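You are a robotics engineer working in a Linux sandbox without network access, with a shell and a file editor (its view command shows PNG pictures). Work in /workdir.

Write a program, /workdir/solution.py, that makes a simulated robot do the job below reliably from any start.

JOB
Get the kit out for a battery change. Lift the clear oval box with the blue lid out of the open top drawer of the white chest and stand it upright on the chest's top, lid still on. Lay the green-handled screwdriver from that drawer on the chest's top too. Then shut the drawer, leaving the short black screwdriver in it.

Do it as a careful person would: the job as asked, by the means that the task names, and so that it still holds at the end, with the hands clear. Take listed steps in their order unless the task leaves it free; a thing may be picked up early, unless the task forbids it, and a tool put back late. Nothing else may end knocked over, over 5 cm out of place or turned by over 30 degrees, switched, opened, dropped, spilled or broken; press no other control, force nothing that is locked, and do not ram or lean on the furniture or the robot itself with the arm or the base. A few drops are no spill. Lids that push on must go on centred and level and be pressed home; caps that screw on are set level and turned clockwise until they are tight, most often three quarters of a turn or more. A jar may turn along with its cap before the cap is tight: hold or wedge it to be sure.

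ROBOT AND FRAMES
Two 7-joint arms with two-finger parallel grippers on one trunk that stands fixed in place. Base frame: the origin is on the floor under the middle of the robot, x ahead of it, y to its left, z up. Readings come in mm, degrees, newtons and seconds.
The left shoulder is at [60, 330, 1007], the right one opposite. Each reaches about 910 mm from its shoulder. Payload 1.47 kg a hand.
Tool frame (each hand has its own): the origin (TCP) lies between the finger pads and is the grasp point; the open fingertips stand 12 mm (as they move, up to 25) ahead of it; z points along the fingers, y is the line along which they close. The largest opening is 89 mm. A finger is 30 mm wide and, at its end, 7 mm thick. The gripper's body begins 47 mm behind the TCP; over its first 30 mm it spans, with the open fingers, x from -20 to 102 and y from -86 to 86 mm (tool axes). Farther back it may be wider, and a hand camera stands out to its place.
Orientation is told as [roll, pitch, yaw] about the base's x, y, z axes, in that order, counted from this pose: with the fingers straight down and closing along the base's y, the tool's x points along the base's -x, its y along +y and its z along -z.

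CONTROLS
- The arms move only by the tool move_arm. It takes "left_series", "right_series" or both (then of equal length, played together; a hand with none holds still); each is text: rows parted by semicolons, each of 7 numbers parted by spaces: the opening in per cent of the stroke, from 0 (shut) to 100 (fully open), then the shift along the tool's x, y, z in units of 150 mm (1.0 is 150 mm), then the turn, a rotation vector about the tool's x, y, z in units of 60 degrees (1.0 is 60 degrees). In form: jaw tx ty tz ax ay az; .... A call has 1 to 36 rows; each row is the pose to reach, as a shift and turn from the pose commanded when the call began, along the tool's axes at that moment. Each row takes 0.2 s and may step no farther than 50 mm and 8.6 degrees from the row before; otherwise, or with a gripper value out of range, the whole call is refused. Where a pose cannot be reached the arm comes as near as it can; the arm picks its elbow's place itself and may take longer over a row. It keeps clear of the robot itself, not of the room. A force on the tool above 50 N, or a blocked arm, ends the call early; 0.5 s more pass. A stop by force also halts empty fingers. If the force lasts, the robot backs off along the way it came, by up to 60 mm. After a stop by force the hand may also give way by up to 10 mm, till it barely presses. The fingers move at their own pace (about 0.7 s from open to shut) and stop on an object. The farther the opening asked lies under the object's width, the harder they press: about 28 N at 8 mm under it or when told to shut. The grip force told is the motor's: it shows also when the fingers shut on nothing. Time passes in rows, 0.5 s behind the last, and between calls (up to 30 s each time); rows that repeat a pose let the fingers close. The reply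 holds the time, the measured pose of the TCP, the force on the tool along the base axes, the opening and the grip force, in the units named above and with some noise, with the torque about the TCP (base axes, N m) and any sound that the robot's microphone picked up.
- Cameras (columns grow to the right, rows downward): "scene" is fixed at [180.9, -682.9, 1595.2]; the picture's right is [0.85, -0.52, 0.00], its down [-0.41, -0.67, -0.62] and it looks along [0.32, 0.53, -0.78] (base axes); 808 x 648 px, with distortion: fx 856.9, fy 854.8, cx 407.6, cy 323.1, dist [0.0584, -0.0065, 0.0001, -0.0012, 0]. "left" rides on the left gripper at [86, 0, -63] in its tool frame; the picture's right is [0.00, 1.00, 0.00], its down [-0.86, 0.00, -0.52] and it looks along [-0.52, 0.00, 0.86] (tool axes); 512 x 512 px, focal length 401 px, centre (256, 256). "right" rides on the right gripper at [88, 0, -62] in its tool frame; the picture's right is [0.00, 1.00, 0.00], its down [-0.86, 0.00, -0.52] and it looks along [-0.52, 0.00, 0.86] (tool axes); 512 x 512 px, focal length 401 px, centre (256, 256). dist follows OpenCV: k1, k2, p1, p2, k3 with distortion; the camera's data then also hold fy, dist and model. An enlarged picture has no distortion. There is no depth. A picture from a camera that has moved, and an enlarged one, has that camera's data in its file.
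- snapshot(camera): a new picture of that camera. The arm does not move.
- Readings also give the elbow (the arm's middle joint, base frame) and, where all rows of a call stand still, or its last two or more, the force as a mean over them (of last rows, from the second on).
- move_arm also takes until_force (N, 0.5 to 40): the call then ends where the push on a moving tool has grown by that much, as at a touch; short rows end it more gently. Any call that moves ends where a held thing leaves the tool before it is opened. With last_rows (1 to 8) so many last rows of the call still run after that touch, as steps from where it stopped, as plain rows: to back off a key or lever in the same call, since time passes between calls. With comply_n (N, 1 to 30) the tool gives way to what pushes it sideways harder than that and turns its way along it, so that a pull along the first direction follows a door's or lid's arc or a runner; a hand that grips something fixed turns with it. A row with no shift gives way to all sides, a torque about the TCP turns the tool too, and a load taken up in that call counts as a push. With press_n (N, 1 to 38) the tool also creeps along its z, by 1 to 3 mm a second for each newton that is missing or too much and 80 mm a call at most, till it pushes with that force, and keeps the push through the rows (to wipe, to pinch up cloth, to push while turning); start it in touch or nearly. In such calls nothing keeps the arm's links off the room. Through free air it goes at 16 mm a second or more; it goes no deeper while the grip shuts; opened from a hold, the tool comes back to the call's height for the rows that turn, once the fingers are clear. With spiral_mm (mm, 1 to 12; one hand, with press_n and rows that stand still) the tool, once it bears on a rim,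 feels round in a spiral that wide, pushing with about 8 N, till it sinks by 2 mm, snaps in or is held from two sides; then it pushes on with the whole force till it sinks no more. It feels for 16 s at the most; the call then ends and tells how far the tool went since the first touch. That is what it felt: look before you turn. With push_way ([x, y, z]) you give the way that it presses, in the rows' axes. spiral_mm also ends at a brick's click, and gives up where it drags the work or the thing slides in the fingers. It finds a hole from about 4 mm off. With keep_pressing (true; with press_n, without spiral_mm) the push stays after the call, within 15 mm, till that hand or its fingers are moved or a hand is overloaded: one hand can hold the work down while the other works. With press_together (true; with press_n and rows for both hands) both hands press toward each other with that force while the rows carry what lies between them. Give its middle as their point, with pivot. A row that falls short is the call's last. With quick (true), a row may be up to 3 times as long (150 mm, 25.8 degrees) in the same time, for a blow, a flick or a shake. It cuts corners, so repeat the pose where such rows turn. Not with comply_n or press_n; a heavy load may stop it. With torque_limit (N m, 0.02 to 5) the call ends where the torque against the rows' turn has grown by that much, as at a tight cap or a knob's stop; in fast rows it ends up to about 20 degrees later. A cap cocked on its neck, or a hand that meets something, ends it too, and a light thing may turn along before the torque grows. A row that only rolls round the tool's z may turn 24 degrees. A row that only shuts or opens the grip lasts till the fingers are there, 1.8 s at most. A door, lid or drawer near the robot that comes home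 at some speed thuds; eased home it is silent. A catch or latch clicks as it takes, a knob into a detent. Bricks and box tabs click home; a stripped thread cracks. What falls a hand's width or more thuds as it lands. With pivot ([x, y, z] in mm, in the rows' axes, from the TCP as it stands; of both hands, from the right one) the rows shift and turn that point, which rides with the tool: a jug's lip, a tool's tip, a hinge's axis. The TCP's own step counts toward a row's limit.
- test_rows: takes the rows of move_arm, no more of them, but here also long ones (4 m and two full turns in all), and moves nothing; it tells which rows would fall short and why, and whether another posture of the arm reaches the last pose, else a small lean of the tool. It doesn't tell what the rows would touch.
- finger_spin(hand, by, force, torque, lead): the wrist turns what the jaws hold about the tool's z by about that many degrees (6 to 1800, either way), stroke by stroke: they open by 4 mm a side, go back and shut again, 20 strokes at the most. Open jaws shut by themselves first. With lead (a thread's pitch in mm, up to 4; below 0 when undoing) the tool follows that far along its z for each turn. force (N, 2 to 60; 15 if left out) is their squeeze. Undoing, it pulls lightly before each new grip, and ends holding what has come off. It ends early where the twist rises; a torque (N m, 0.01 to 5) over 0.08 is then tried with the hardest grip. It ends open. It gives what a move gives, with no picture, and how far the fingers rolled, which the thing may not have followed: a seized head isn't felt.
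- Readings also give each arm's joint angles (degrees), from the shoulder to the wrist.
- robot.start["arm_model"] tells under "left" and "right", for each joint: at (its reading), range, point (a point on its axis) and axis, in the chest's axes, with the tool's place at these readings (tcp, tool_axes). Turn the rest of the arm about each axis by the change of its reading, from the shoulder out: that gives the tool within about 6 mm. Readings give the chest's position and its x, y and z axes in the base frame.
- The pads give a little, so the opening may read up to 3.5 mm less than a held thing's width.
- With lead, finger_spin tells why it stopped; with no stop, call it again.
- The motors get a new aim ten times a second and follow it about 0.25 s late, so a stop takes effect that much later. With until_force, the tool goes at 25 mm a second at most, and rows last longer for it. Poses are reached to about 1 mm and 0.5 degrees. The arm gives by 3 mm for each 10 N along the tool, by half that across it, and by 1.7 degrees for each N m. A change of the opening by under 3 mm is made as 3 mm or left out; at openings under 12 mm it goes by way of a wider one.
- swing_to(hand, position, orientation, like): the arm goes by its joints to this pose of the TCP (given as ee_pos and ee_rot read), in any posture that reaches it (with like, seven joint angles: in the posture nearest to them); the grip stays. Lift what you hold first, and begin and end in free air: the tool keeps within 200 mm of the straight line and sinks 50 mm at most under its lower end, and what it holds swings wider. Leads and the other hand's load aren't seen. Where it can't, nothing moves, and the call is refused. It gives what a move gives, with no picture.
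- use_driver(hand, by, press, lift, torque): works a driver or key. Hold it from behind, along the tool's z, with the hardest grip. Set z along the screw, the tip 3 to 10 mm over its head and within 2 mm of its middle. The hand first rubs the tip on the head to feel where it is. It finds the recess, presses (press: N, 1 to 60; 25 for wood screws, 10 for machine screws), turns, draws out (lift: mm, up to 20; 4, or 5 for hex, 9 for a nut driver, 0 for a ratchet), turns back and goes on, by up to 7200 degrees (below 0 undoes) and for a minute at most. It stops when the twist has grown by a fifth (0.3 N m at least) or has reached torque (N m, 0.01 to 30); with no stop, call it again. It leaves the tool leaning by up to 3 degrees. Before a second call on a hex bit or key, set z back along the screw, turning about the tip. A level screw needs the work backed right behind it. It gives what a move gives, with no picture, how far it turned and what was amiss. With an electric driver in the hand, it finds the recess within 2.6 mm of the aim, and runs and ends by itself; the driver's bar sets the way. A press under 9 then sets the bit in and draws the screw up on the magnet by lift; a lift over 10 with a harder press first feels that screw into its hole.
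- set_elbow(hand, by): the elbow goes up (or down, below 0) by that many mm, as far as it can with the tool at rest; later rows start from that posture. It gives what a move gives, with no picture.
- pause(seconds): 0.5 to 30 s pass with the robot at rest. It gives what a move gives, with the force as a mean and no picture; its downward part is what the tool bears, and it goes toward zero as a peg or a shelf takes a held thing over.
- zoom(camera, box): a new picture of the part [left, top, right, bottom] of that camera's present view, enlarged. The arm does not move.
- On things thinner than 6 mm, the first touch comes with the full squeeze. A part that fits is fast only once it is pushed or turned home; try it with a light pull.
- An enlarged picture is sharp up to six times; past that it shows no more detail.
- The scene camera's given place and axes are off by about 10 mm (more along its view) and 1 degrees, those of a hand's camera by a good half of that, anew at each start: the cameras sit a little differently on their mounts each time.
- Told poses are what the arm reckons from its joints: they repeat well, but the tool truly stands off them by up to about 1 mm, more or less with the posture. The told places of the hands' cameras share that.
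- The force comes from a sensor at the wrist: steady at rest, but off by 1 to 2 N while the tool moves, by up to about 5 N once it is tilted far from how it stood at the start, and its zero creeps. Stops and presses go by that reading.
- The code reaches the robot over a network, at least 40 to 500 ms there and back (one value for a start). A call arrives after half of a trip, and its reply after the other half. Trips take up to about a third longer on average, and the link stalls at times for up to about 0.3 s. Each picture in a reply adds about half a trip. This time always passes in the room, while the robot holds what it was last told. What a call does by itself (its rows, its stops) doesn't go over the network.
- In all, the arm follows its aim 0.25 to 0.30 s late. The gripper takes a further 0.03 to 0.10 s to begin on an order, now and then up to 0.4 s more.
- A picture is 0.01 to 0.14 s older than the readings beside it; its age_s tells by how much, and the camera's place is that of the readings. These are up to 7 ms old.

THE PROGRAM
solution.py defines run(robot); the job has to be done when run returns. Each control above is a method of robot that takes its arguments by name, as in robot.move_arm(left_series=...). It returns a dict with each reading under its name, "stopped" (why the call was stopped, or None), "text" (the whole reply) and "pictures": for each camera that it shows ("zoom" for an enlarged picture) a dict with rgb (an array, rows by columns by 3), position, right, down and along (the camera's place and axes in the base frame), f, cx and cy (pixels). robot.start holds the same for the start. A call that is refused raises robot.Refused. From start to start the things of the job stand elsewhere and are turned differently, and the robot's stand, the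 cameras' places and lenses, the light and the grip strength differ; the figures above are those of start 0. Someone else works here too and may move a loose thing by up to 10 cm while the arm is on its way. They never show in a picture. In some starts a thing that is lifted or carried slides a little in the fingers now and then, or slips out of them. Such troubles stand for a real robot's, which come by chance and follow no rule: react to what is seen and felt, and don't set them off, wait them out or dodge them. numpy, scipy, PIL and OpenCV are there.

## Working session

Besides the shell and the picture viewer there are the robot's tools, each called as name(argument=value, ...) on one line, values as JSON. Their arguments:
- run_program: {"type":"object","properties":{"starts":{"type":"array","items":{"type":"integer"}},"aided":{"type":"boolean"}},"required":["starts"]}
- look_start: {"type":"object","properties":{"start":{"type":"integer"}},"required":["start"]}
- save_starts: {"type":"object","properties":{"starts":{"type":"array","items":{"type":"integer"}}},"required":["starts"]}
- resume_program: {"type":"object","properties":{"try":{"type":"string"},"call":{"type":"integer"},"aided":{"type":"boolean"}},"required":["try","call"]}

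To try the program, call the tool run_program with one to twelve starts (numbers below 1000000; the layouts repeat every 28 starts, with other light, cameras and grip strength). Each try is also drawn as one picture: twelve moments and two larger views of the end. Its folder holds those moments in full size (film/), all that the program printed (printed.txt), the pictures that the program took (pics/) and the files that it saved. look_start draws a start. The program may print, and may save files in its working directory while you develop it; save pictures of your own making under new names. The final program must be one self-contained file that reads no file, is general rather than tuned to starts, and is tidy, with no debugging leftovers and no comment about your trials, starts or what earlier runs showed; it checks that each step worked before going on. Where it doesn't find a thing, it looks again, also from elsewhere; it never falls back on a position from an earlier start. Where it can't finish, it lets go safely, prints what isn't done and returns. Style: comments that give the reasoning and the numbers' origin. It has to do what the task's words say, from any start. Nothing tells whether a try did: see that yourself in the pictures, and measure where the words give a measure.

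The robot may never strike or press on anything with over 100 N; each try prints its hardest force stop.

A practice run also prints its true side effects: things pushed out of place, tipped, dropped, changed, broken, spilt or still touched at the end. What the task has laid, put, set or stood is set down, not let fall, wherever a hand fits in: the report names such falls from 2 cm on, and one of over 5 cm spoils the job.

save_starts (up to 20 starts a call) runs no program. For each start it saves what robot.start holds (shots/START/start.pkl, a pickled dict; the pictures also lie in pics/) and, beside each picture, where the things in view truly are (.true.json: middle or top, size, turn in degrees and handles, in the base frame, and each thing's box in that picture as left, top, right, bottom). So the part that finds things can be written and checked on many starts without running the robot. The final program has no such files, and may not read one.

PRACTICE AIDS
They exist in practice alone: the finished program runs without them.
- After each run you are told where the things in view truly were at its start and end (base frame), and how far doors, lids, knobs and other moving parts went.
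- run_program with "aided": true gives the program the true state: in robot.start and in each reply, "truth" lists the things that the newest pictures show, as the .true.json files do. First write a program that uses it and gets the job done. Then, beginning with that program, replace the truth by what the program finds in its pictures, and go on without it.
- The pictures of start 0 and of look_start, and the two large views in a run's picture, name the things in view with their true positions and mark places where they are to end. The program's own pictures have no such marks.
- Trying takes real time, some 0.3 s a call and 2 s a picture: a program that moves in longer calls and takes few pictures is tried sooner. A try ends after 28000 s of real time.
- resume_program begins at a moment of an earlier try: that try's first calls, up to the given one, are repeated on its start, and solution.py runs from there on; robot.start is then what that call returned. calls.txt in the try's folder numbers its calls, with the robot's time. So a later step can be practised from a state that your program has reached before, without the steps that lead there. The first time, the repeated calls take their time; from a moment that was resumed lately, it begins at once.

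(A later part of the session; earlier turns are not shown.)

```bash
cd /workdir && ls && wc -l src/* dev/* && cat build.sh && cat src/1_base.py src/2_see.py
```

```text
__pycache__
build.sh
dev
pics
runs
shots
solution.py
src
start0
tools.py
  194 src/1_base.py
  286 src/2_see.py
  179 src/3_arm.py
   70 src/4_things.py
  192 src/5_plan.py
  204 src/6_job.py
   69 dev/dims.py
   22 dev/e1.py
   27 dev/e2.py
   12 dev/e3.py
   21 dev/e4.py
   17 dev/g.py
   51 dev/kin0.py
   57 dev/lib0.py
   23 dev/meas.py
   15 dev/t2.py
   18 dev/tplan.py
   14 dev/tsee.py
   42 dev/wrap.py
 1513 total
#!/bin/sh
# build.sh [extra files]: joins the sources (and any development add-ons) into solution.py
cd /workdir; cat src/[1-6]_*.py "$@" > solution.py; python3 -m py_compile solution.py
"""Get the battery kit out of the chest's top drawer, then shut the drawer.

1. Both hand cameras survey the chest. Fitting its edges gives its place and,
   with it, how each camera sits on its mount.
2. The box is wider than the jaws open, so it is pinched by the raised rim of
   its lid, halfway along a long side, and stood on the chest's top.
3. The green screwdriver is taken by its handle and laid beside the box.
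4. Shut fingers push the drawer home by its front.

Every move is first played through on a model of the arms and the furniture.
Each thing is looked at again just before it is gripped and after it is let
go, and a step that has not worked is begun again from a fresh look.

Lengths are in mm, angles in degrees and forces in newtons.
"""
import itertools
from collections import namedtuple

import cv2
import numpy as np
from scipy.optimize import least_squares
from scipy.spatial.transform import Rotation

# The chest, as measured in pictures and by touch, in its own frame: the origin
# is on the floor under the middle of its top and x points out of its front.
BOARD = 18                      # thickness of every board
TOP_X, TOP_Y, TOP_Z = 185, 240, 603     # the top's half sizes and its height
FRONT_Y, FRONT_Z = 238, (401, 583)      # drawer front; shut, it is flush with the top
TRAY_X, TRAY_Y = (-180, 149), 185       # the inside of the shut drawer
TRAY_Z = (425, 532)                     # its floor and the top of its walls
STROKE = 300                    # how far the drawer comes out
WALL_GAP = 8                    # the room's walls run behind it and along its -y side

# The things, measured likewise.
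BOX_HEIGHT = 102                # with the lid
LID_RADIUS, LID_STRAIGHT = 51.5, 41.5   # half round ends, this far from its middle
LID_THICK = 11
RIM_WIDTH, RIM_HEIGHT = 7.5, 6
HANDLE_HALF, HANDLE_RADIUS = 39, 9
NECK_AT, TIP_AT = 20, 131       # from the middle of the green handle

JAW_STROKE = 89
X, Y, UP = np.eye(3)
FINGERS_DOWN = np.diag([-1.0, 1.0, -1.0])


class Setback(Exception):
    """A step has not worked; it may be tried again after a fresh look."""


# ---------------------------------------------------------------- geometry

def turn(vector):
    """The matrix of a rotation vector given in degrees."""
    return cv2.Rodrigues(np.radians(np.asarray(vector, float)))[0]


def turn_vector(matrix):
    return Rotation.from_matrix(matrix).as_rotvec(degrees=True)


def heading_of(vector):
    return np.degrees(np.arctan2(vector[1], vector[0]))


def wrap(angle, period=360):
    return (angle + period / 2) % period - period / 2


def length(vectors):
    return np.linalg.norm(vectors, axis=-1)


def unit(vectors):
    return vectors / length(vectors)[..., None]


class Pose:
    """A place p and axes R (its columns) in the base frame."""

    def __init__(self, p, R):
        self.p, self.R = np.asarray(p, float), R

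    def __matmul__(self, other):
        return Pose(self.world(other.p), self.R @ other.R)

    def inverse(self):
        return Pose(-self.p @ self.R, self.R.T)

    def world(self, points):
        return self.p + np.asarray(points, float) @ self.R.T

    def local(self, points):
        return (points - self.p) @ self.R

    def shifted(self, by):
        return Pose(self.p + by, self.R)

    def at_height(self, z):
        return self.shifted(UP * (z - self.p[2]))


def line(start, end, step, degrees=6.0):
    """Evenly spaced poses after start, up to and including end."""
    shift, spin = end.p - start.p, turn_vector(end.R @ start.R.T)
    count = int(max(length(shift) / step, length(spin) / degrees)) + 1
    return [Pose(start.p + share * shift, turn(share * spin) @ start.R)
            for share in np.arange(1, count + 1) / count]


def polyline(corners, step, degrees=6.0):
    return [pose for a, b in zip(corners, corners[1:]) for pose in line(a, b, step, degrees)]


def outside_oval(points):
    """How far points, in the lid's frame, lie outside its outline."""
    along = np.maximum(np.abs(points[..., 0]) - LID_STRAIGHT, 0)
    return np.hypot(along, points[..., 1]) - LID_RADIUS


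def outside_blocks(points, blocks):
    """Signed distance from each point to the nearest block (x, y, z ranges)."""
    beyond = np.maximum(blocks[:, :, 0] - points[:, None], points[:, None] - blocks[:, :, 1])
    return (length(np.maximum(beyond, 0)) + np.minimum(beyond.max(axis=2), 0)).min(axis=1)


class Chest:
    """Where the chest stands, and how far out its top drawer is."""

    def __init__(self, x, y, heading, out):
        self.numbers = np.array([x, y, heading, out], float)
        self.frame = Pose((x, y, 0), turn(UP * heading))
        self.out = out

    def with_drawer(self, out):
        return Chest(*self.numbers[:3], out)

    def drawer_middle(self):
        """The middle of the part of the drawer that is open to the sky."""
        return self.frame.world([(TOP_X + TRAY_X[1] + self.out) / 2, 0, np.mean(TRAY_Z)])

    def boards(self):
        back, front = np.add(TRAY_X, self.out)
        face, side = TOP_X + self.out, TRAY_Y + BOARD
        body = (-TOP_X, TOP_X - BOARD)
        return np.array([
            [(-TOP_X, TOP_X), (-TOP_Y, TOP_Y), (TOP_Z - BOARD, TOP_Z)],
            [body, (TOP_Y - BOARD, TOP_Y), (0, TOP_Z)],
            [body, (-TOP_Y, BOARD - TOP_Y), (0, TOP_Z)],
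            [(face - BOARD, face), (-FRONT_Y, FRONT_Y), FRONT_Z],
            [(back, face), (TRAY_Y, side), TRAY_Z],
            [(back, face), (-side, -TRAY_Y), TRAY_Z],
            [(front, face), (-side, side), TRAY_Z],
            [(back - BOARD, back), (-side, side), TRAY_Z],
            [(back, face), (-side, side), (TRAY_Z[0] - BOARD, TRAY_Z[0])]], float)

    def fittings(self):
        """The drawer's bow handle, and its lock with the pin behind it."""
        face = TOP_X + self.out
        return np.array([[(face, face + 40), (-60, 60), (482, 502)],
                         [(face - 65, face + 8), (-205, -175), (545, 577)]], float)

    def from_walls(self, points):
        local = self.frame.local(points)
        return np.minimum(local[:, 0] + TOP_X, local[:, 1] + TOP_Y) + WALL_GAP

    def edges(self):
        """Points along the edges that show in pictures, and their directions."""
        front, face = TRAY_X[1] + self.out, TOP_X + self.out
        across = [(TOP_X, TOP_Y, TOP_Z), (TOP_X, TOP_Y, TOP_Z - BOARD),
                  (face, FRONT_Y, FRONT_Z[0]), (face, FRONT_Y, FRONT_Z[1]),
                  (face - BOARD, FRONT_Y, FRONT_Z[1]), (front, TRAY_Y, TRAY_Z[1])]
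        ends = [[(x, -y, z), (x, y, z)] for x, y, z in across]
        for side in (-1, 1):
            ends.append([(x, side * TOP_Y, TOP_Z) for x in (-TOP_X, TOP_X)])
            ends.append([(face, side * FRONT_Y, z) for z in FRONT_Z])
            for y in (TRAY_Y, TRAY_Y + BOARD):
                ends.append([(x, side * y, TRAY_Z[1]) for x in (front - 260, front)])
        ends = np.array(ends, float)
        shares = np.linspace(0.05, 0.95, 16)[:, None]
        runs = ends[:, 1] - ends[:, 0]
        points = ends[:, :1] + shares * runs[:, None]
        return points.reshape(-1, 3), np.repeat(unit(runs), len(shares), axis=0)

    def in_sight(self, points, eye):
        """Which points no board hides from the eye."""
        points = self.frame.local(points)[:, None]
        way = self.frame.local(eye) - points + 1e-9
        boards = self.boards() + [0.5, -0.5]        # a board must not hide its own edges
        a, b = (boards[:, :, 0] - points) / way, (boards[:, :, 1] - points) / way
        enter, leave = np.minimum(a, b).max(axis=2), np.maximum(a, b).min(axis=2)
        return ~((enter < leave) & (leave > 0) & (enter < 1)).any(axis=1)


# ------------------------------------------------------------------ seeing

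class View:
    """A hand camera's picture. The mount's error is a shift and a turn in the camera's axes."""

    def __init__(self, hand, picture, mount_error=np.zeros(6)):
        self.hand, self.picture, self.rgb = hand, picture, picture["rgb"]
        axes = np.column_stack([picture[key] for key in ("right", "down", "along")])
        self.camera = Pose(picture["position"], axes) @ Pose(mount_error[:3], turn(mount_error[3:]))
        self.f, self.centre = picture["f"], np.array([picture["cx"], picture["cy"]])

    def project(self, points):
        local = self.camera.local(points)
        return self.centre + self.f * local[..., :2] / np.maximum(local[..., 2:], 1)

    def rays(self, pixels):
        flat = (pixels - self.centre) / self.f
        return np.concatenate([flat, np.ones_like(flat[..., :1])], axis=-1) @ self.camera.R.T

    def on_level(self, pixels, z):
        rays = self.rays(pixels)
        return self.camera.p + rays * (z - self.camera.p[2]) / np.minimum(rays[..., 2:], -0.01)

    def shows(self, pixels):
        """In the picture, and off its lower corners, where the open fingers stand."""
        share = pixels / self.rgb.shape[1::-1]
        fingers = (share[..., 1] > 0.6) & (np.abs(share[..., 0] - 0.5) > 0.24)
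        return (np.abs(share - 0.5) < 0.48).all(axis=-1) & ~fingers

    def contrast(self):
        """Log colours: a step in them is the same in bright and in dim light."""
        return cv2.GaussianBlur(np.log(self.rgb.astype(np.float32) + 15), (0, 0), 0.8)

    def tint(self, channel):
        """The share by which one colour channel exceeds both others."""
        smooth = cv2.GaussianBlur(self.rgb.astype(np.float32), (0, 0), 1.0)
        others = np.delete(smooth, channel, axis=2).max(axis=2)
        return (smooth[..., channel] - others) / (smooth[..., channel] + 15)


def sample(image, pixels):
    table = pixels.reshape(len(pixels), -1, 2).astype(np.float32)
    values = cv2.remap(image, table, None, cv2.INTER_LINEAR, borderMode=cv2.BORDER_REPLICATE)
    return values.reshape(pixels.shape[:-1] + image.shape[2:])


def grid(xs, ys, z=0.0):
    """Points with x along the first index and y along the second."""
    return np.stack(np.broadcast_arrays(xs[:, None], ys[None, :], z), axis=-1)


def blobs(mask, least):
    """Outlines of the mask's patches of at least that many pixels, largest first."""
    mask = cv2.morphologyEx(mask.astype(np.uint8), cv2.MORPH_OPEN, np.ones((3, 3), np.uint8))
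    mask = cv2.morphologyEx(mask, cv2.MORPH_CLOSE, np.ones((5, 5), np.uint8))
    outlines = cv2.findContours(mask, cv2.RETR_EXTERNAL, cv2.CHAIN_APPROX_NONE)[0]
    outlines = sorted(outlines, key=cv2.contourArea, reverse=True)
    return [outline[:, 0] for outline in outlines if cv2.contourArea(outline) >= least]


def level_slopes(view, points):
    """The picture's colour steps along both axes of a level grid of points."""
    pixels = view.project(points)
    flat = cv2.GaussianBlur(sample(view.contrast(), pixels), (0, 0), 1.0)
    return [slope * view.shows(pixels)[..., None] for slope in np.gradient(flat, axis=(0, 1))]


def search_chest(views):
    """The chest's rough place, sought all over the arms' reach."""
    cell = 5.0
    span = np.arange(-750, 750, cell)
    middle = np.array([550.0, 0, 0])

    # A level edge keeps its direction on any level plane, so the strongest
    # directions there give the heading but for quarter turns.
    votes = np.zeros(90)
    for view in views:
        dx, dy = level_slopes(view, middle + grid(span, span, TOP_Z))
        angles = np.round(np.degrees(np.arctan2(dy, dx))).astype(int) % 90
        votes += np.bincount(angles.ravel(), np.minimum(dx ** 2 + dy ** 2, 0.01).ravel(), 90)
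    votes = sum(np.roll(votes, k) * (3 - abs(k)) for k in range(-2, 3))
    peaks = [a for a in np.argsort(-votes) if votes[a] >= max(votes[a - 1], votes[(a + 1) % 90])]

    points, directions = Chest(0, 0, 0, STROKE).edges()
    best_score, best = -np.inf, None
    for heading in np.add.outer(peaks[:2], [0, 90, 180, 270]).ravel():
        frame = Pose(middle, turn(UP * heading))
        score = np.zeros((len(span), len(span)), np.float32)
        for view, z in itertools.product(views, (TOP_Z, FRONT_Z[1], TRAY_Z[1])):
            steps = [length(s) for s in level_slopes(view, frame.world(grid(span, span, z)))]
            for axis in (0, 1):
                # Capped, so that the floor's black lines count no more than a pale edge.
                evidence = np.clip(steps[1 - axis] - 2 * steps[axis], 0, 0.04)
                for point in points[(points[:, 2] == z) & (directions[:, axis] == 1)]:
                    score += np.roll(evidence, -np.round(point[:2] / cell).astype(int), (0, 1))
        if score.max() > best_score:
            i, j = np.unravel_index(score.argmax(), score.shape)
            best_score = score.max()
            best = Chest(*frame.world([span[i], span[j], 0])[:2], heading, STROKE)
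    return best


class EdgeProbe:
    """A picture's colour steps across the chest's edges, up to 36 pixels to either side."""

    def __init__(self, view, chest):
        points, directions = chest.edges()
        places = chest.frame.world(points)
        pixels = view.project(places)
        along = unit(view.project(chest.frame.world(points + directions)) - pixels + 1e-9)
        normals = along[:, ::-1] * [1, -1]
        offsets = np.arange(-37.5, 37.6, 0.5)
        patches = (pixels[:, None, None] + offsets[:, None, None] * normals[:, None, None]
                   + np.arange(-7, 8)[:, None] * along[:, None, None])
        profiles = sample(view.contrast(), patches).mean(axis=2)
        steps = length(profiles[:, 4:] - profiles[:, :-4])
        self.which = np.flatnonzero(view.shows(pixels) & chest.in_sight(places, view.camera.p))
        # Only a step's peak counts, and only as far as it stands out of the grain.
        grain = np.median(steps[self.which]) if len(self.which) else 0
        steps = np.maximum(steps - 2.5 * grain, 0)
        peaks = steps[:, 1:-1] >= np.maximum(steps[:, 2:], steps[:, :-2])
        self.pixels, self.normals = pixels[self.which], normals[self.which]
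        self.offsets, self.steps = offsets[3:-3], (steps[:, 1:-1] * peaks)[self.which]

    def predict(self, view, places):
        """The offsets at which the edge points would show if they stood at these places."""
        return ((view.project(places[self.which]) - self.pixels) * self.normals).sum(axis=1)

    def match(self, expected, within):
        """Which edge points have a step near the offset expected, and the steps' offsets."""
        steps = self.steps * (np.abs(self.offsets - np.reshape(expected, (-1, 1))) <= within)
        return steps.max(axis=1) > 0, self.offsets[steps.argmax(axis=1)]

    def align(self, view, chest):
        """The offsets for the small shift and turn that brings the most edges onto steps.

        All are tried, as a board's two edges are easily taken for each other.
        """
        places = chest.frame.world(chest.edges()[0])
        spin = np.cross(UP, places - chest.drawer_middle()) * np.radians(1)
        slopes = np.array([self.predict(view, places + move) for move in (X, Y, UP, spin)])
        aside = np.arange(-26, 27, 2)
        trials = np.array(list(itertools.product(
            aside, aside, np.arange(-15, 16, 5), np.arange(-2.1, 2.2, 0.7))))
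        bell = np.exp(-np.subtract.outer(self.offsets, self.offsets) ** 2 / 8)
        evidence = (np.minimum(self.steps, 0.25)[:, None] * bell).max(axis=2)
        score = np.zeros(len(trials))
        for slope, row in zip(slopes.T, evidence):
            score += np.interp(trials @ slope, self.offsets, row, 0, 0)
        return trials[score.argmax()] @ slopes


def edge_agreement(views, chest):
    """The share of the chest's edge points that show where they should."""
    found = np.concatenate([EdgeProbe(view, chest).match(0, 1.5)[0] for view in views])
    return found.sum() / max(len(found), 50)


def fit_chest(views, chest):
    """Refine the chest's place together with the errors of both cameras' mounts."""
    spread = np.tile([5, 5, 5, 0.5, 0.5, 0.5], 2)       # as the robot's data give them

    def unpack(numbers):
        errors = {"left": numbers[4:10], "right": numbers[10:]}
        return Chest(*numbers[:4]), errors, [View(v.hand, v.picture, errors[v.hand]) for v in views]

    def misfit(numbers, probes, matches, wide):
        trial, _, corrected = unpack(numbers)
        places = trial.frame.world(trial.edges()[0])
        gaps = np.concatenate([(probe.predict(view, places) - offsets)[found] for
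                               view, probe, (found, offsets) in zip(corrected, probes, matches)])
        # Wide gaps are false matches, and weigh no more for being wider.
        return np.concatenate([wide * np.tanh(gaps / wide), numbers[4:] / spread,
                               (numbers[:4] - chest.numbers) / 20])

    numbers = np.concatenate([chest.numbers, np.zeros(12)])
    told = unpack(numbers)[2]
    probes = [EdgeProbe(view, chest) for view in told]
    aligned = [probe.align(view, chest) for view, probe in zip(told, probes)]
    matches = [probe.match(offsets, 3) for probe, offsets in zip(probes, aligned)]
    for wide in (20, 3, 2):
        numbers = least_squares(misfit, numbers, args=(probes, matches, wide), x_scale="jac").x
        fitted, errors, corrected = unpack(numbers)
        probes = [EdgeProbe(view, fitted) for view in corrected]
        matches = [probe.match(0, 3) for probe in probes]
    return fitted, errors, edge_agreement(corrected, fitted)


def supports(chest, point, level):
    """Whether the chest's top, or the drawer's floor, lies under the point."""
    x, y, _ = chest.frame.local(point)
    if level == TOP_Z:
        return abs(x) < TOP_X and abs(y) < TOP_Y
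    return TRAY_X[0] < x - chest.out < TRAY_X[1] and abs(y) < TRAY_Y


def fit_lid(view, pixels, guess):
    """Fit the upright box to pixels on its lid's outline; gives its pose and their gaps."""
    rays = view.rays(pixels)
    depths = BOX_HEIGHT - np.array([1.0, LID_THICK])[:, None, None]     # its top edge is rounded

    def pose_of(numbers):
        return Pose(guess.p + numbers[:3], turn(UP * numbers[3]) @ guess.R)

    def gaps(numbers):
        pose = pose_of(numbers)
        eye, ways = pose.local(view.camera.p), rays @ pose.R
        return outside_oval(eye + ways * (depths - eye[2]) / ways[:, 2:]).min(axis=0)

    def misfit(numbers, scale):
        # Blue can end inside the outline, where something hides the lid, but not outside it.
        gap = gaps(numbers) / scale
        return np.append(np.where(gap > 0, gap, np.tanh(gap)), numbers[2] / 2)

    numbers = np.zeros(4)
    for scale in (8.0, 1.5):
        numbers = least_squares(misfit, numbers, args=(scale,), max_nfev=30).x
    return pose_of(numbers), gaps(numbers)


def see_box(view, chest):
    """The pose of the middle of the standing box's foot (x along it), or None."""
    # The lid's tint is 0.55 and more, that of the drawer's lilac lining under 0.25.
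    outlines = blobs(view.tint(2) > 0.42, 300)
    if not outlines:
        return None
    pixels = np.concatenate(outlines)[::3].astype(float)
    rim = pixels[((pixels > 3) & (pixels < np.array(view.rgb.shape[1::-1]) - 4)).all(axis=1)]
    if len(rim) < 30:
        return None
    best_count, best = 0, None
    for level in (TRAY_Z[0], TOP_Z):
        if view.camera.p[2] < level + BOX_HEIGHT + 50:
            continue
        flat = view.on_level(pixels, level + BOX_HEIGHT)[:, :2].astype(np.float32)
        middle, _, angle = cv2.minAreaRect(flat)
        for heading in angle + np.arange(0, 180, 45):
            pose, gaps = fit_lid(view, rim, Pose((*middle, level), turn(UP * heading)))
            fits = np.abs(gaps) < 1.5
            # What fits must reach round the lid far enough to fix its place and turn.
            seen = pose.local(view.on_level(rim[fits], pose.p[2] + BOX_HEIGHT))
            sectors = len(set(heading_of(seen.T) // 20))
            if (fits.sum() > best_count and sectors >= 8 and (gaps > 3).mean() < 0.02
                    and -8 < pose.p[2] - level < 22 and supports(chest, pose.p, level)):
                best_count, best = fits.sum(), pose
    return best


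def shaft_evidence(view, pose):
    """How much speaks for the shaft lying on the +x side of a handle at that pose."""
    strip = grid(np.arange(HANDLE_HALF + 6, TIP_AT - 20, 2.0), np.arange(-8, 8.1, 1.0))
    pixels = view.project(pose.world(strip))
    grey = sample(view.contrast(), pixels).mean(axis=2)
    left, right = grey[:, 4:-4] - grey[:, :-8], grey[:, 4:-4] - grey[:, 8:]
    ridge = np.sqrt(np.maximum(left * right, 0)).max(axis=1) * view.shows(pixels[:, 8])
    # The handle's neck, 5 mm slimmer than its barrel, tells it too.
    waist = grid(NECK_AT + np.arange(-3, 3.1), np.arange(-13, 13, 0.5))
    width = (sample(view.tint(1), view.project(pose.world(waist))) > 0.2).sum(axis=1).mean() / 2
    return np.median(ridge) / 0.05 - width / 2


def see_driver(view, chest):
    """The pose of the middle of the green handle (x toward the tip), or None."""
    # The handle's tint is about 0.35; a green cast gives white boards 0.1 at most.
    for outline in blobs(view.tint(1) > 0.2, 120):
        patch = cv2.fillPoly(np.zeros(view.rgb.shape[:2], np.uint8), [outline], 1)
        pixels = np.argwhere(patch)[:, ::-1].astype(float)
        for level in (TRAY_Z[0], TOP_Z):
            if view.camera.p[2] < level + 50:
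                continue
            points = view.on_level(pixels, level + HANDLE_RADIUS)
            axis = np.linalg.eigh(np.cov(points[:, :2].T))[1][:, 1]
            rough = Pose(points.mean(axis=0), turn(UP * heading_of(axis)))
            low, high = np.percentile(rough.local(points), [0.3, 99.7], axis=0)
            middle, size = rough.world((low + high) / 2), high - low
            # Only on the level where it lies does the whole handle come out at its
            # true size. Seen at a slant, its end faces and its flank add to that.
            eye = rough.local(view.camera.p)
            expected = np.array([2 * HANDLE_HALF + 10 * abs(eye[0] / eye[2]),
                                 2 * HANDLE_RADIUS * np.hypot(1, eye[1] / eye[2])])
            if (np.abs(size[:2] - expected) < (9, 5)).all() and supports(chest, middle, level):
                ways = [Pose(middle, turn(UP * half) @ rough.R) for half in (0, 180)]
                return max(ways, key=lambda pose: shaft_evidence(view, pose))
    return None
```

```bash
cd /workdir && cat src/3_arm.py src/4_things.py
```

```text
# -------------------------------------------------------------------- arms

def tip_reach(opening):
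    """How far the fingertips stand ahead of the TCP: each finger swings on a 55 mm link."""
    return np.sqrt(55 ** 2 - (opening / 2 - 9) ** 2) - 30


def frame_points(sections):
    """Points on a body given by its rectangular sections (z, x from, x to, y from, y to)."""
    points = []
    for near, far in zip(sections, sections[1:]):
        for z, x0, x1, y0, y1 in np.linspace(near, far, int(abs(far[0] - near[0]) / 12) + 2):
            points += [(x, y, z) for x in (x0, x1) for y in np.linspace(y0, y1, 2 + int((y1 - y0) / 30))]
    return np.unique(points, axis=0)


def hand_points(opening):
    """The hand's outline in tool axes, as measured in the other hand's pictures."""
    pad, tip = opening / 2, tip_reach(opening)
    openings = (0, 29, 53, 89)
    knuckle_y = np.interp(opening, openings, (52, 65, 75, 86))
    knuckle_z = np.interp(opening, openings, (-39, -45, -52, -68))
    finger = frame_points([(tip, -16, 16, pad, pad + 7), (tip - 12, -16, 16, pad, pad + 14),
                           (tip - 40, -16, 16, pad, pad + 19),
                           (knuckle_z, -8, 8, knuckle_y - 10, knuckle_y),
                           (knuckle_z - 20, -8, 8, 42, 55)])
    body = frame_points([(-46, -22, 22, -52, 52), (-140, -30, 30, -46, 46)])
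    back = frame_points([(-80, -58, -30, -17, 17), (-120, -58, -30, -17, 17)])
    camera = frame_points([(-63, 92, 100, -14, 14), (-82, 72, 110, -14, 14),
                           (-100, 60, 86, -14, 14)])
    return np.vstack([finger, finger * [1, -1, 1], body, back, camera])


class Arm:
    """One arm: a model of it, its latest readings and its moves."""

    def __init__(self, robot, name, readings):
        self.robot, self.name, self.readings = robot, name, readings
        self.side = 1 if name == "left" else -1
        self.opening = JAW_STROKE
        self.mount_error = np.zeros(6)
        model = robot.start["arm_model"][name]
        trunk = Pose(robot.start["chest position"], np.transpose(robot.start["chest axes"]))
        self.zero, self.limits = np.array(model["at"]), np.array(model["range"])
        self.points = trunk.world(model["point"])
        self.axes = unit(np.array(model["axis"]) @ trunk.R.T)
        self.tool = trunk @ Pose(model["tcp"], np.transpose(model["tool_axes"]))
        self.shoulder = self.points[0]
        self.camera = self.pose.inverse() @ View(name, robot.start["pictures"][name]).camera

    @property
    def pose(self):
        angles = Rotation.from_euler("xyz", self.readings[self.name + "_ee_rot"], degrees=True)
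        return Pose(self.readings[self.name + "_ee_pos"], angles.as_matrix() @ FINGERS_DOWN)

    @property
    def joints(self):
        return np.array(self.readings[self.name + "_joint angles"])

    @property
    def width(self):
        return self.readings[self.name + "_gripper_width"]

    @property
    def force(self):
        return np.array(self.readings[self.name + "_wrist_force"])

    def forward(self, joints):
        """The tool's pose, and each joint's point and axis."""
        link, points, axes = Pose(np.zeros(3), np.eye(3)), [], []
        for point, axis, angle in zip(self.points, self.axes, joints - self.zero):
            points.append(link.world(point))
            axes.append(link.R @ axis)
            R = link.R @ turn(axis * angle)
            link = Pose(points[-1] - R @ point, R)
        return link @ self.tool, np.array(points), np.array(axes)

    def solve(self, pose, joints):
        """The joints that reach the pose with the least motion, as the arm picks them, or None."""
        lever = 300         # so many mm weigh as much as a radian
        for _ in range(25):
            tool, points, axes = self.forward(joints)
            error = np.append((pose.p - tool.p) / lever, cv2.Rodrigues(pose.R @ tool.R.T)[0])
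            if length(error) < 0.002:
                return joints
            jacobian = np.vstack([np.cross(axes, tool.p - points).T / lever, axes.T])
            change = jacobian.T @ np.linalg.solve(jacobian @ jacobian.T + 0.001 * np.eye(6), error)
            joints = joints + np.degrees(change) * min(1, 0.4 / np.abs(change).max())
        return None

    def at_ease(self, joints):
        """Off the joints' ends, where the arm throws its elbow about, and not quite stretched."""
        return (joints is not None and joints[3] > 36       # the elbow is straight at 23
                and (np.abs(joints[:, None] - self.limits) > 7).all()
                and (self.limits[:, 0] < joints).all() and (joints < self.limits[:, 1]).all())

    def slack(self, pose):
        """How much farther the arm could reach: a quick test before solving.

        The wrist is 247 behind the TCP and 76 to one side; from there to
        the shoulder the arm spans 649, and 643 while it is at ease.
        """
        x, y, z = pose.local(self.shoulder)
        return 643 - np.hypot(np.hypot(x, y) - 76, z + 247)

    def posture(self, pose):
        """Joints for the pose with the elbow up, or None."""
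        joints = np.array([0, 15, 0, 120, 0, 45, 0.0])
        joints[0] = heading_of(pose.world(-247 * UP) - self.shoulder) * self.axes[0, 2]
        tool, _, axes = self.forward(joints)
        joints[6] = turn_vector(pose.R @ tool.R.T) @ axes[6]
        joints = self.solve(pose, joints)
        if joints is not None:
            joints[6] = wrap(joints[6])
        return joints if self.at_ease(joints) else None

    def link_balls(self, joints):
        """Middles and radii of balls that cover the arm from the elbow to the hand."""
        tool, points, _ = self.forward(joints)
        wrist = tool.world(np.outer([-150, -200, -250], UP))
        return (np.vstack([np.linspace(points[3], points[4], 5), wrist]),
                np.array([95, 95, 90, 85, 85, 56, 52, 52]))

    def call(self, control, **arguments):
        """Run a control and keep its readings; gives why it stopped early, or None."""
        try:
            reply = control(**arguments)
        except self.robot.Refused as refusal:
            raise Setback(f"the {self.name} arm refused a move: {refusal}") from None
        self.readings.update(reply)
        return reply["stopped"]

    def move(self, poses, **options):
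        """Go through the poses, 0.2 s for each; gives why the move stopped early, or None."""
        for first in range(0, len(poses), 36):
            origin = self.pose.inverse()
            steps = [origin @ pose for pose in poses[first:first + 36]]
            rows = [[100 * self.opening / JAW_STROKE, *(step.p / 150), *(turn_vector(step.R) / 60)]
                    for step in steps]
            series = "; ".join(" ".join(f"{number:.5f}" for number in row) for row in rows)
            stopped = self.call(self.robot.move_arm, **{self.name + "_series": series}, **options)
            if stopped:
                return stopped
        return None

    def go(self, *corners, step=20, degrees=6.0, **options):
        """Go through the corners in straight lines, and make sure of arriving."""
        stopped = self.move(polyline([self.pose, *corners], step, degrees), **options)
        if stopped or length(self.pose.p - corners[-1].p) > 8:
            raise Setback(f"the {self.name} hand didn't arrive: {stopped or 'it fell short'}")

    def creep(self, *corners):
        """Go slowly between the boards, ready to stop at a touch."""
        self.go(*corners, step=5, until_force=8)

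    def touch(self, way, force, step=1.0):
        """Feel along the way; gives whether something was met.

        A stop comes 0.3 s late: at 1 mm a row, that adds 5 N at most along the tool.
        """
        start = self.pose
        return bool(self.move(line(start, start.shifted(way), step), until_force=force))

    def set_jaws(self, opening):
        self.opening = opening
        self.move([self.pose] * 3)

    def swing(self, pose, joints):
        angles = Rotation.from_matrix(pose.R @ FINGERS_DOWN).as_euler("xyz", degrees=True)
        stopped = self.call(self.robot.swing_to, hand=self.name, position=pose.p.tolist(),
                            orientation=angles.tolist(), like=joints.tolist())
        if stopped:
            raise Setback(f"the {self.name} arm's swing was stopped: {stopped}")

    def look(self):
        picture = self.robot.snapshot(camera=self.name)["pictures"][self.name]
        return View(self.name, picture, self.mount_error)


# -------------------------------------------------------------- the things

# The hand's pose in a thing's frame as it takes it and as it sets it down.
# The lower the cost, the better the hold.
Grip = namedtuple("Grip", "cost taking setting")


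class Box:
    name = "the oval box"
    see = staticmethod(see_box)
    rest = 0                # height of its frame over what it rests on
    period = 180            # it looks the same after half a turn
    opening = 32            # leaves 12 mm on each side of the rim
    held = (3.5, 11)        # jaw widths that mean that the rim is held
    headroom = 30           # over the top's edge, as it is carried
    margins = (20, 70)      # from the top's edges: the least, and plenty
    outline = np.array([(end * LID_STRAIGHT + end * LID_RADIUS * np.cos(a), LID_RADIUS * np.sin(a), z)
                        for end in (-1, 1) for a in np.linspace(-np.pi / 2, np.pi / 2, 9)
                        for z in (0, BOX_HEIGHT)])

    @staticmethod
    def distance(points):
        return np.maximum(outside_oval(points), np.abs(points[:, 2] - BOX_HEIGHT / 2) - BOX_HEIGHT / 2)

    @staticmethod
    def grips():
        """One fingertip stands on the sunken lid; the other comes from outside the rim."""
        tip = Pose(-UP * tip_reach(Box.opening), np.eye(3))
        for along, side, half in itertools.product((0, -12, 12, -24, 24), (-1, 1), (0, 180)):
            pinch = (along, side * (LID_RADIUS - RIM_WIDTH / 2), BOX_HEIGHT - RIM_HEIGHT)
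            upright = turn(UP * half) @ FINGERS_DOWN
            # The box hangs about 4 degrees askew; leaning the hand as much levels it.
            leaning = turn(-X * side * 4) @ upright
            yield Grip(3 * abs(along), Pose(pinch, upright) @ tip, Pose(pinch, leaning) @ tip)


class Driver:
    name = "the green screwdriver"
    see = staticmethod(see_driver)
    rest = HANDLE_RADIUS
    period = 360
    opening = 30            # leaves 6 mm on each side; wider, the knuckles meet the drawer's walls
    held = (11, 22)
    headroom = 45
    margins = (30, 90)
    outline = np.array([(x, y, -HANDLE_RADIUS) for x in np.linspace(-HANDLE_HALF, TIP_AT, 8)
                        for y in (-HANDLE_RADIUS, HANDLE_RADIUS)])

    @staticmethod
    def distance(points):
        nearest = np.outer(np.clip(points[:, 0], -HANDLE_HALF, TIP_AT), X)
        return length(points - nearest) - HANDLE_RADIUS

    @staticmethod
    def grips():
        """Across the handle, best by the neck, where it balances; leaning if a board is near."""
        def hand(along, half, lean, roll):
            R = turn(X * roll) @ turn(Y * lean) @ turn(UP * half) @ FINGERS_DOWN
            corner = -X * np.sign(R[2, 0]) * min(abs(lean) / 3, 12)     # the part that reaches down
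            pose = Pose(X * along, R) @ Pose(-corner - UP * tip_reach(Driver.opening), np.eye(3))
            sink = pose.world(hand_points(Driver.opening))[:, 2].min() + HANDLE_RADIUS
            way = turn(X * roll) @ UP
            return pose.shifted(-way * sink / way[2])                   # till a fingertip touches

        for along, half, lean, roll in itertools.product(
                (10, -5, 26, -22), (0, 180), (0, -12, 12, -24, 24, -36, 36), (0, -5, 5, -10, 10, -15, 15)):
            yield Grip(abs(along - 10) + abs(lean) + 0.5 * roll ** 2,
                       hand(along, half, lean, roll), hand(along, half, lean, 0))
```

```bash
cd /workdir && cat src/5_plan.py
```

```text
# ---------------------------------------------------------------- planning

TRAVEL_Z = 800      # a swing may sink by 50 and still clear the box on the chest's top
NEAR = 28           # the last look is taken from this far short of the grip
LIFT = 28           # clears a screwdriver below, and the overhang of the top above

# The arm's joints at the start of way_in, and the hand's poses on its way to
# the thing and, with the thing, to just over its place.
Plan = namedtuple("Plan", "cost arm grip joints way_in way_out")


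def park_pose(arm):
    """Near its shoulder, out of the other arm's way, the camera toward the work."""
    return Pose((320, arm.side * 270, 900), turn(UP * -55 * arm.side) @ FINGERS_DOWN)


class Planner:
    """What is known of the room, and the moves that it allows."""

    def __init__(self, arms):
        self.arms = arms
        self.chest = None
        self.things = {}        # where each was last seen
        self.parked = {arm: arm.link_balls(arm.posture(park_pose(arm))) for arm in arms}

    def clearance(self, points, ignore=None):
        """The points' least distance from the chest, the walls and the things."""
        chest = self.chest
        blocks = np.vstack([chest.boards(), chest.fittings()])
        return min(outside_blocks(chest.frame.local(points), blocks).min(),
                   chest.from_walls(points).min() - 10,
                   *(kind.distance(pose.local(points)).min() - 5
                     for kind, pose in self.things.items() if kind is not ignore))

    def hand_clearance(self, poses, opening, ignore=None):
        points = hand_points(opening)
        return min(self.clearance(pose.world(points), ignore) for pose in poses)

    def links_clear(self, arm, joints):
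        middles, radii = arm.link_balls(joints)
        others, other_radii = next(balls for a, balls in self.parked.items() if a is not arm)
        chest = self.chest
        return ((chest.from_walls(middles) > radii + 15).all()
                and (outside_blocks(chest.frame.local(middles), chest.boards()) > radii).all()
                and (length(middles[:, None] - others) > radii[:, None] + other_radii).all())

    def follow(self, arm, joints, corners):
        """The joints after straight moves through the corners, or None if the arm can't."""
        for pose in polyline(corners, 40, 12):
            joints = arm.solve(pose, joints)
            if not (arm.at_ease(joints) and self.links_clear(arm, joints)):
                return None
        return joints

    def swing_clear(self, arm, start, end):
        between = np.linspace(start, end, 2 + int(np.abs(end - start).max() / 10))[1:]
        return (all(self.links_clear(arm, joints) for joints in between)
                and self.hand_clearance([arm.forward(j)[0] for j in between], JAW_STROKE) > 10)

    def entry(self, arm, pose):
        """Joints for a pose in free air that the arm can swing to from its park, or None."""
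        joints = arm.posture(pose) if arm.slack(pose) > 0 else None
        if joints is not None and self.swing_clear(arm, arm.posture(park_pose(arm)), joints):
            return joints
        return None

    def viewpoints(self, arm, target):
        """Poses from which the hand's camera looks down at the target, from opposite sides in turn."""
        outward = heading_of(target - arm.shoulder)
        tilt = np.degrees(np.arccos(arm.camera.R[2, 2]))
        for aside, slant in ((90, 14), (-90, 14), (35, 25), (-35, 25), (150, 5), (60, 35), (-60, 35)):
            R = turn(UP * (outward - arm.side * aside)) @ FINGERS_DOWN @ turn(Y * (tilt - slant))
            along = R @ arm.camera.R[:, 2]
            pose = Pose(target - R @ arm.camera.p, R)
            pose = pose.shifted(along * min(-430, (TRAVEL_Z - pose.p[2]) / along[2]))
            joints = self.entry(arm, pose)
            if joints is not None:
                yield pose, joints

    def edge_margin(self, kind, pose):
        """How far the whole thing lies inside the edges of the chest's top."""
        local = self.chest.frame.local(pose.world(kind.outline))
        return ([TOP_X, TOP_Y] - np.abs(local[:, :2])).min()

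    def into_the_open(self, kind, pose):
        """The shift that takes a thing in the drawer out from under the top and off the walls."""
        if pose.p[2] > TRAY_Z[1]:
            return np.zeros(3)
        chest = self.chest
        local = chest.frame.local(pose.world(kind.outline))[:, :2]
        least = np.array([TOP_X, -TRAY_Y]) - local.min(axis=0)
        most = np.array([TRAY_X[1] + chest.out, TRAY_Y]) - local.max(axis=0)
        room = np.minimum((most - least) / 2, kind.margins[1])
        return chest.frame.R[:, :2] @ np.clip(0, least + room, most - room)

    def places(self, kind, pose):
        """Poses for the thing on the top, best first, each with its cost and its turn."""
        found = []
        middle = kind.outline.mean(axis=0) * [1, 1, 0]
        heading = heading_of(self.chest.frame.R.T @ pose.R[:, 0])
        for x, y, angle in itertools.product((-40, 0, 30, 60, 80, 95, 105, 113),
                                             np.arange(-140, 141, 28), range(0, 360, 15)):
            R = turn(UP * angle)
            place = self.chest.frame @ Pose((x, y, TOP_Z + kind.rest) - R @ middle, R)
            margin, spin = self.edge_margin(kind, place), wrap(angle - heading)
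            if margin < kind.margins[0] or abs(spin) > 165:
                continue
            if all(other.distance(at.local(place.world(kind.outline))).min() > 50
                   for other, at in self.things.items() if other is not kind):
                cost = max(kind.margins[1] - margin, 0) + abs(spin) / 6 + length(place.p - pose.p) / 10
                found.append((cost, spin, place))
        return sorted(found, key=lambda entry: entry[0])

    def plan_with(self, arm, kind, pose, grip, places):
        """The best plan for that arm and grip, or None."""
        taking = pose @ grip.taking
        if arm.slack(taking) < 0:
            return None
        aside = self.into_the_open(kind, pose)
        near = taking.shifted(-NEAR * taking.R[:, 2])
        lifted = taking.shifted(LIFT * UP)
        carry_z = TOP_Z + kind.rest + kind.headroom + grip.taking.p[2]
        way_in = [near.shifted(aside).at_height(TRAVEL_Z), near.shifted(aside + 10 * UP), near]
        way_out = [lifted, lifted.shifted(aside), lifted.shifted(aside).at_height(carry_z)]
        # The fingertips are meant to touch down, so the hand is tested just short of that.
        room = self.hand_clearance([taking.shifted(15 * UP)], kind.opening, kind)
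        path = [*way_in, taking.shifted(5 * UP), *way_out]
        if room < 4 or self.hand_clearance(polyline(path, 12), kind.opening, kind) < 4:
            return None
        entry = self.entry(arm, way_in[0])
        joints = None if entry is None else self.follow(arm, entry, [*way_in, taking, *way_out])
        if joints is None:
            return None
        raised, tries = way_out[-1], 0
        roll_sense = np.sign(arm.forward(joints)[2][6, 2])
        for cost, spin, place in places:
            setting = place @ grip.setting
            sweep = heading_of(setting.p - arm.shoulder) - heading_of(raised.p - arm.shoulder)
            if arm.slack(setting) < 0 or abs(joints[6] + roll_sense * (spin - sweep)) > 180:
                continue
            over, low = setting.shifted(kind.headroom * UP), setting.shifted(12 * UP)
            path = [raised, over, low, setting.at_height(TRAVEL_Z)]
            load = [hand @ grip.setting.inverse() for hand in line(raised, over, 15)]
            if (self.hand_clearance(polyline(path, 15), kind.opening, kind) > 8
                    and min(self.clearance(at.world(kind.outline), kind) for at in load) > 8
                    and self.follow(arm, joints, path) is not None):
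                cost += grip.cost + 4 * max(14 - room, 0)
                return Plan(cost, arm, grip, entry, way_in, [*way_out, over, low])
            tries += 1
            if tries == 15:
                break
        return None

    def plan_transfer(self, kind, pose, grips):
        """The best way to bring the thing onto the top, or None."""
        places, best = self.places(kind, pose), None
        for grip in sorted(grips, key=lambda grip: grip.cost) if places else []:
            if best and grip.cost + places[0][0] >= best.cost:
                break
            for arm in self.arms:
                plan = self.plan_with(arm, kind, pose, grip, places)
                if plan and (not best or plan.cost < best.cost):
                    best = plan
        return best

    def plan_push(self):
        """An arm, its joints and its poses over and before the drawer's front, and at home."""
        chest = self.chest
        outward = chest.frame.R[:, 0]
        for y, lean, arm, half in itertools.product((0, 100, -100), (20, 30), self.arms[::-1], (180, 0)):
            # The hand leans back, so that only its fingertips' edge meets the
            # front, between the handle and the upper edge.
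            R = turn(Y * lean) @ turn(UP * half) @ FINGERS_DOWN
            edge = np.array([-16 * np.sign(R[0, 0]), 0, tip_reach(0)])
            home = chest.frame @ Pose((TOP_X, y, FRONT_Z[1] - 40) - R @ edge, R)
            before = home.shifted(outward * (chest.out + 15))
            over = before.at_height(TRAVEL_Z)
            away = home.shifted(outward * 60)
            entry = self.entry(arm, over)
            path = [over, before, home.shifted(-10 * outward), away, away.at_height(TRAVEL_Z)]
            if entry is None or self.follow(arm, entry, path) is None:
                continue
            room = self.hand_clearance(line(over, before, 12), 0)
            self.chest = chest.with_drawer(0)
            room = min(room, self.hand_clearance([home.shifted(10 * outward)], 0))
            self.chest = chest
            hand = home.world(hand_points(0))
            if room > 8 and all(kind.distance(at.local(hand)).min() > 15 for kind, at in self.things.items()):
                return arm, entry, over, before, home
        return None
```

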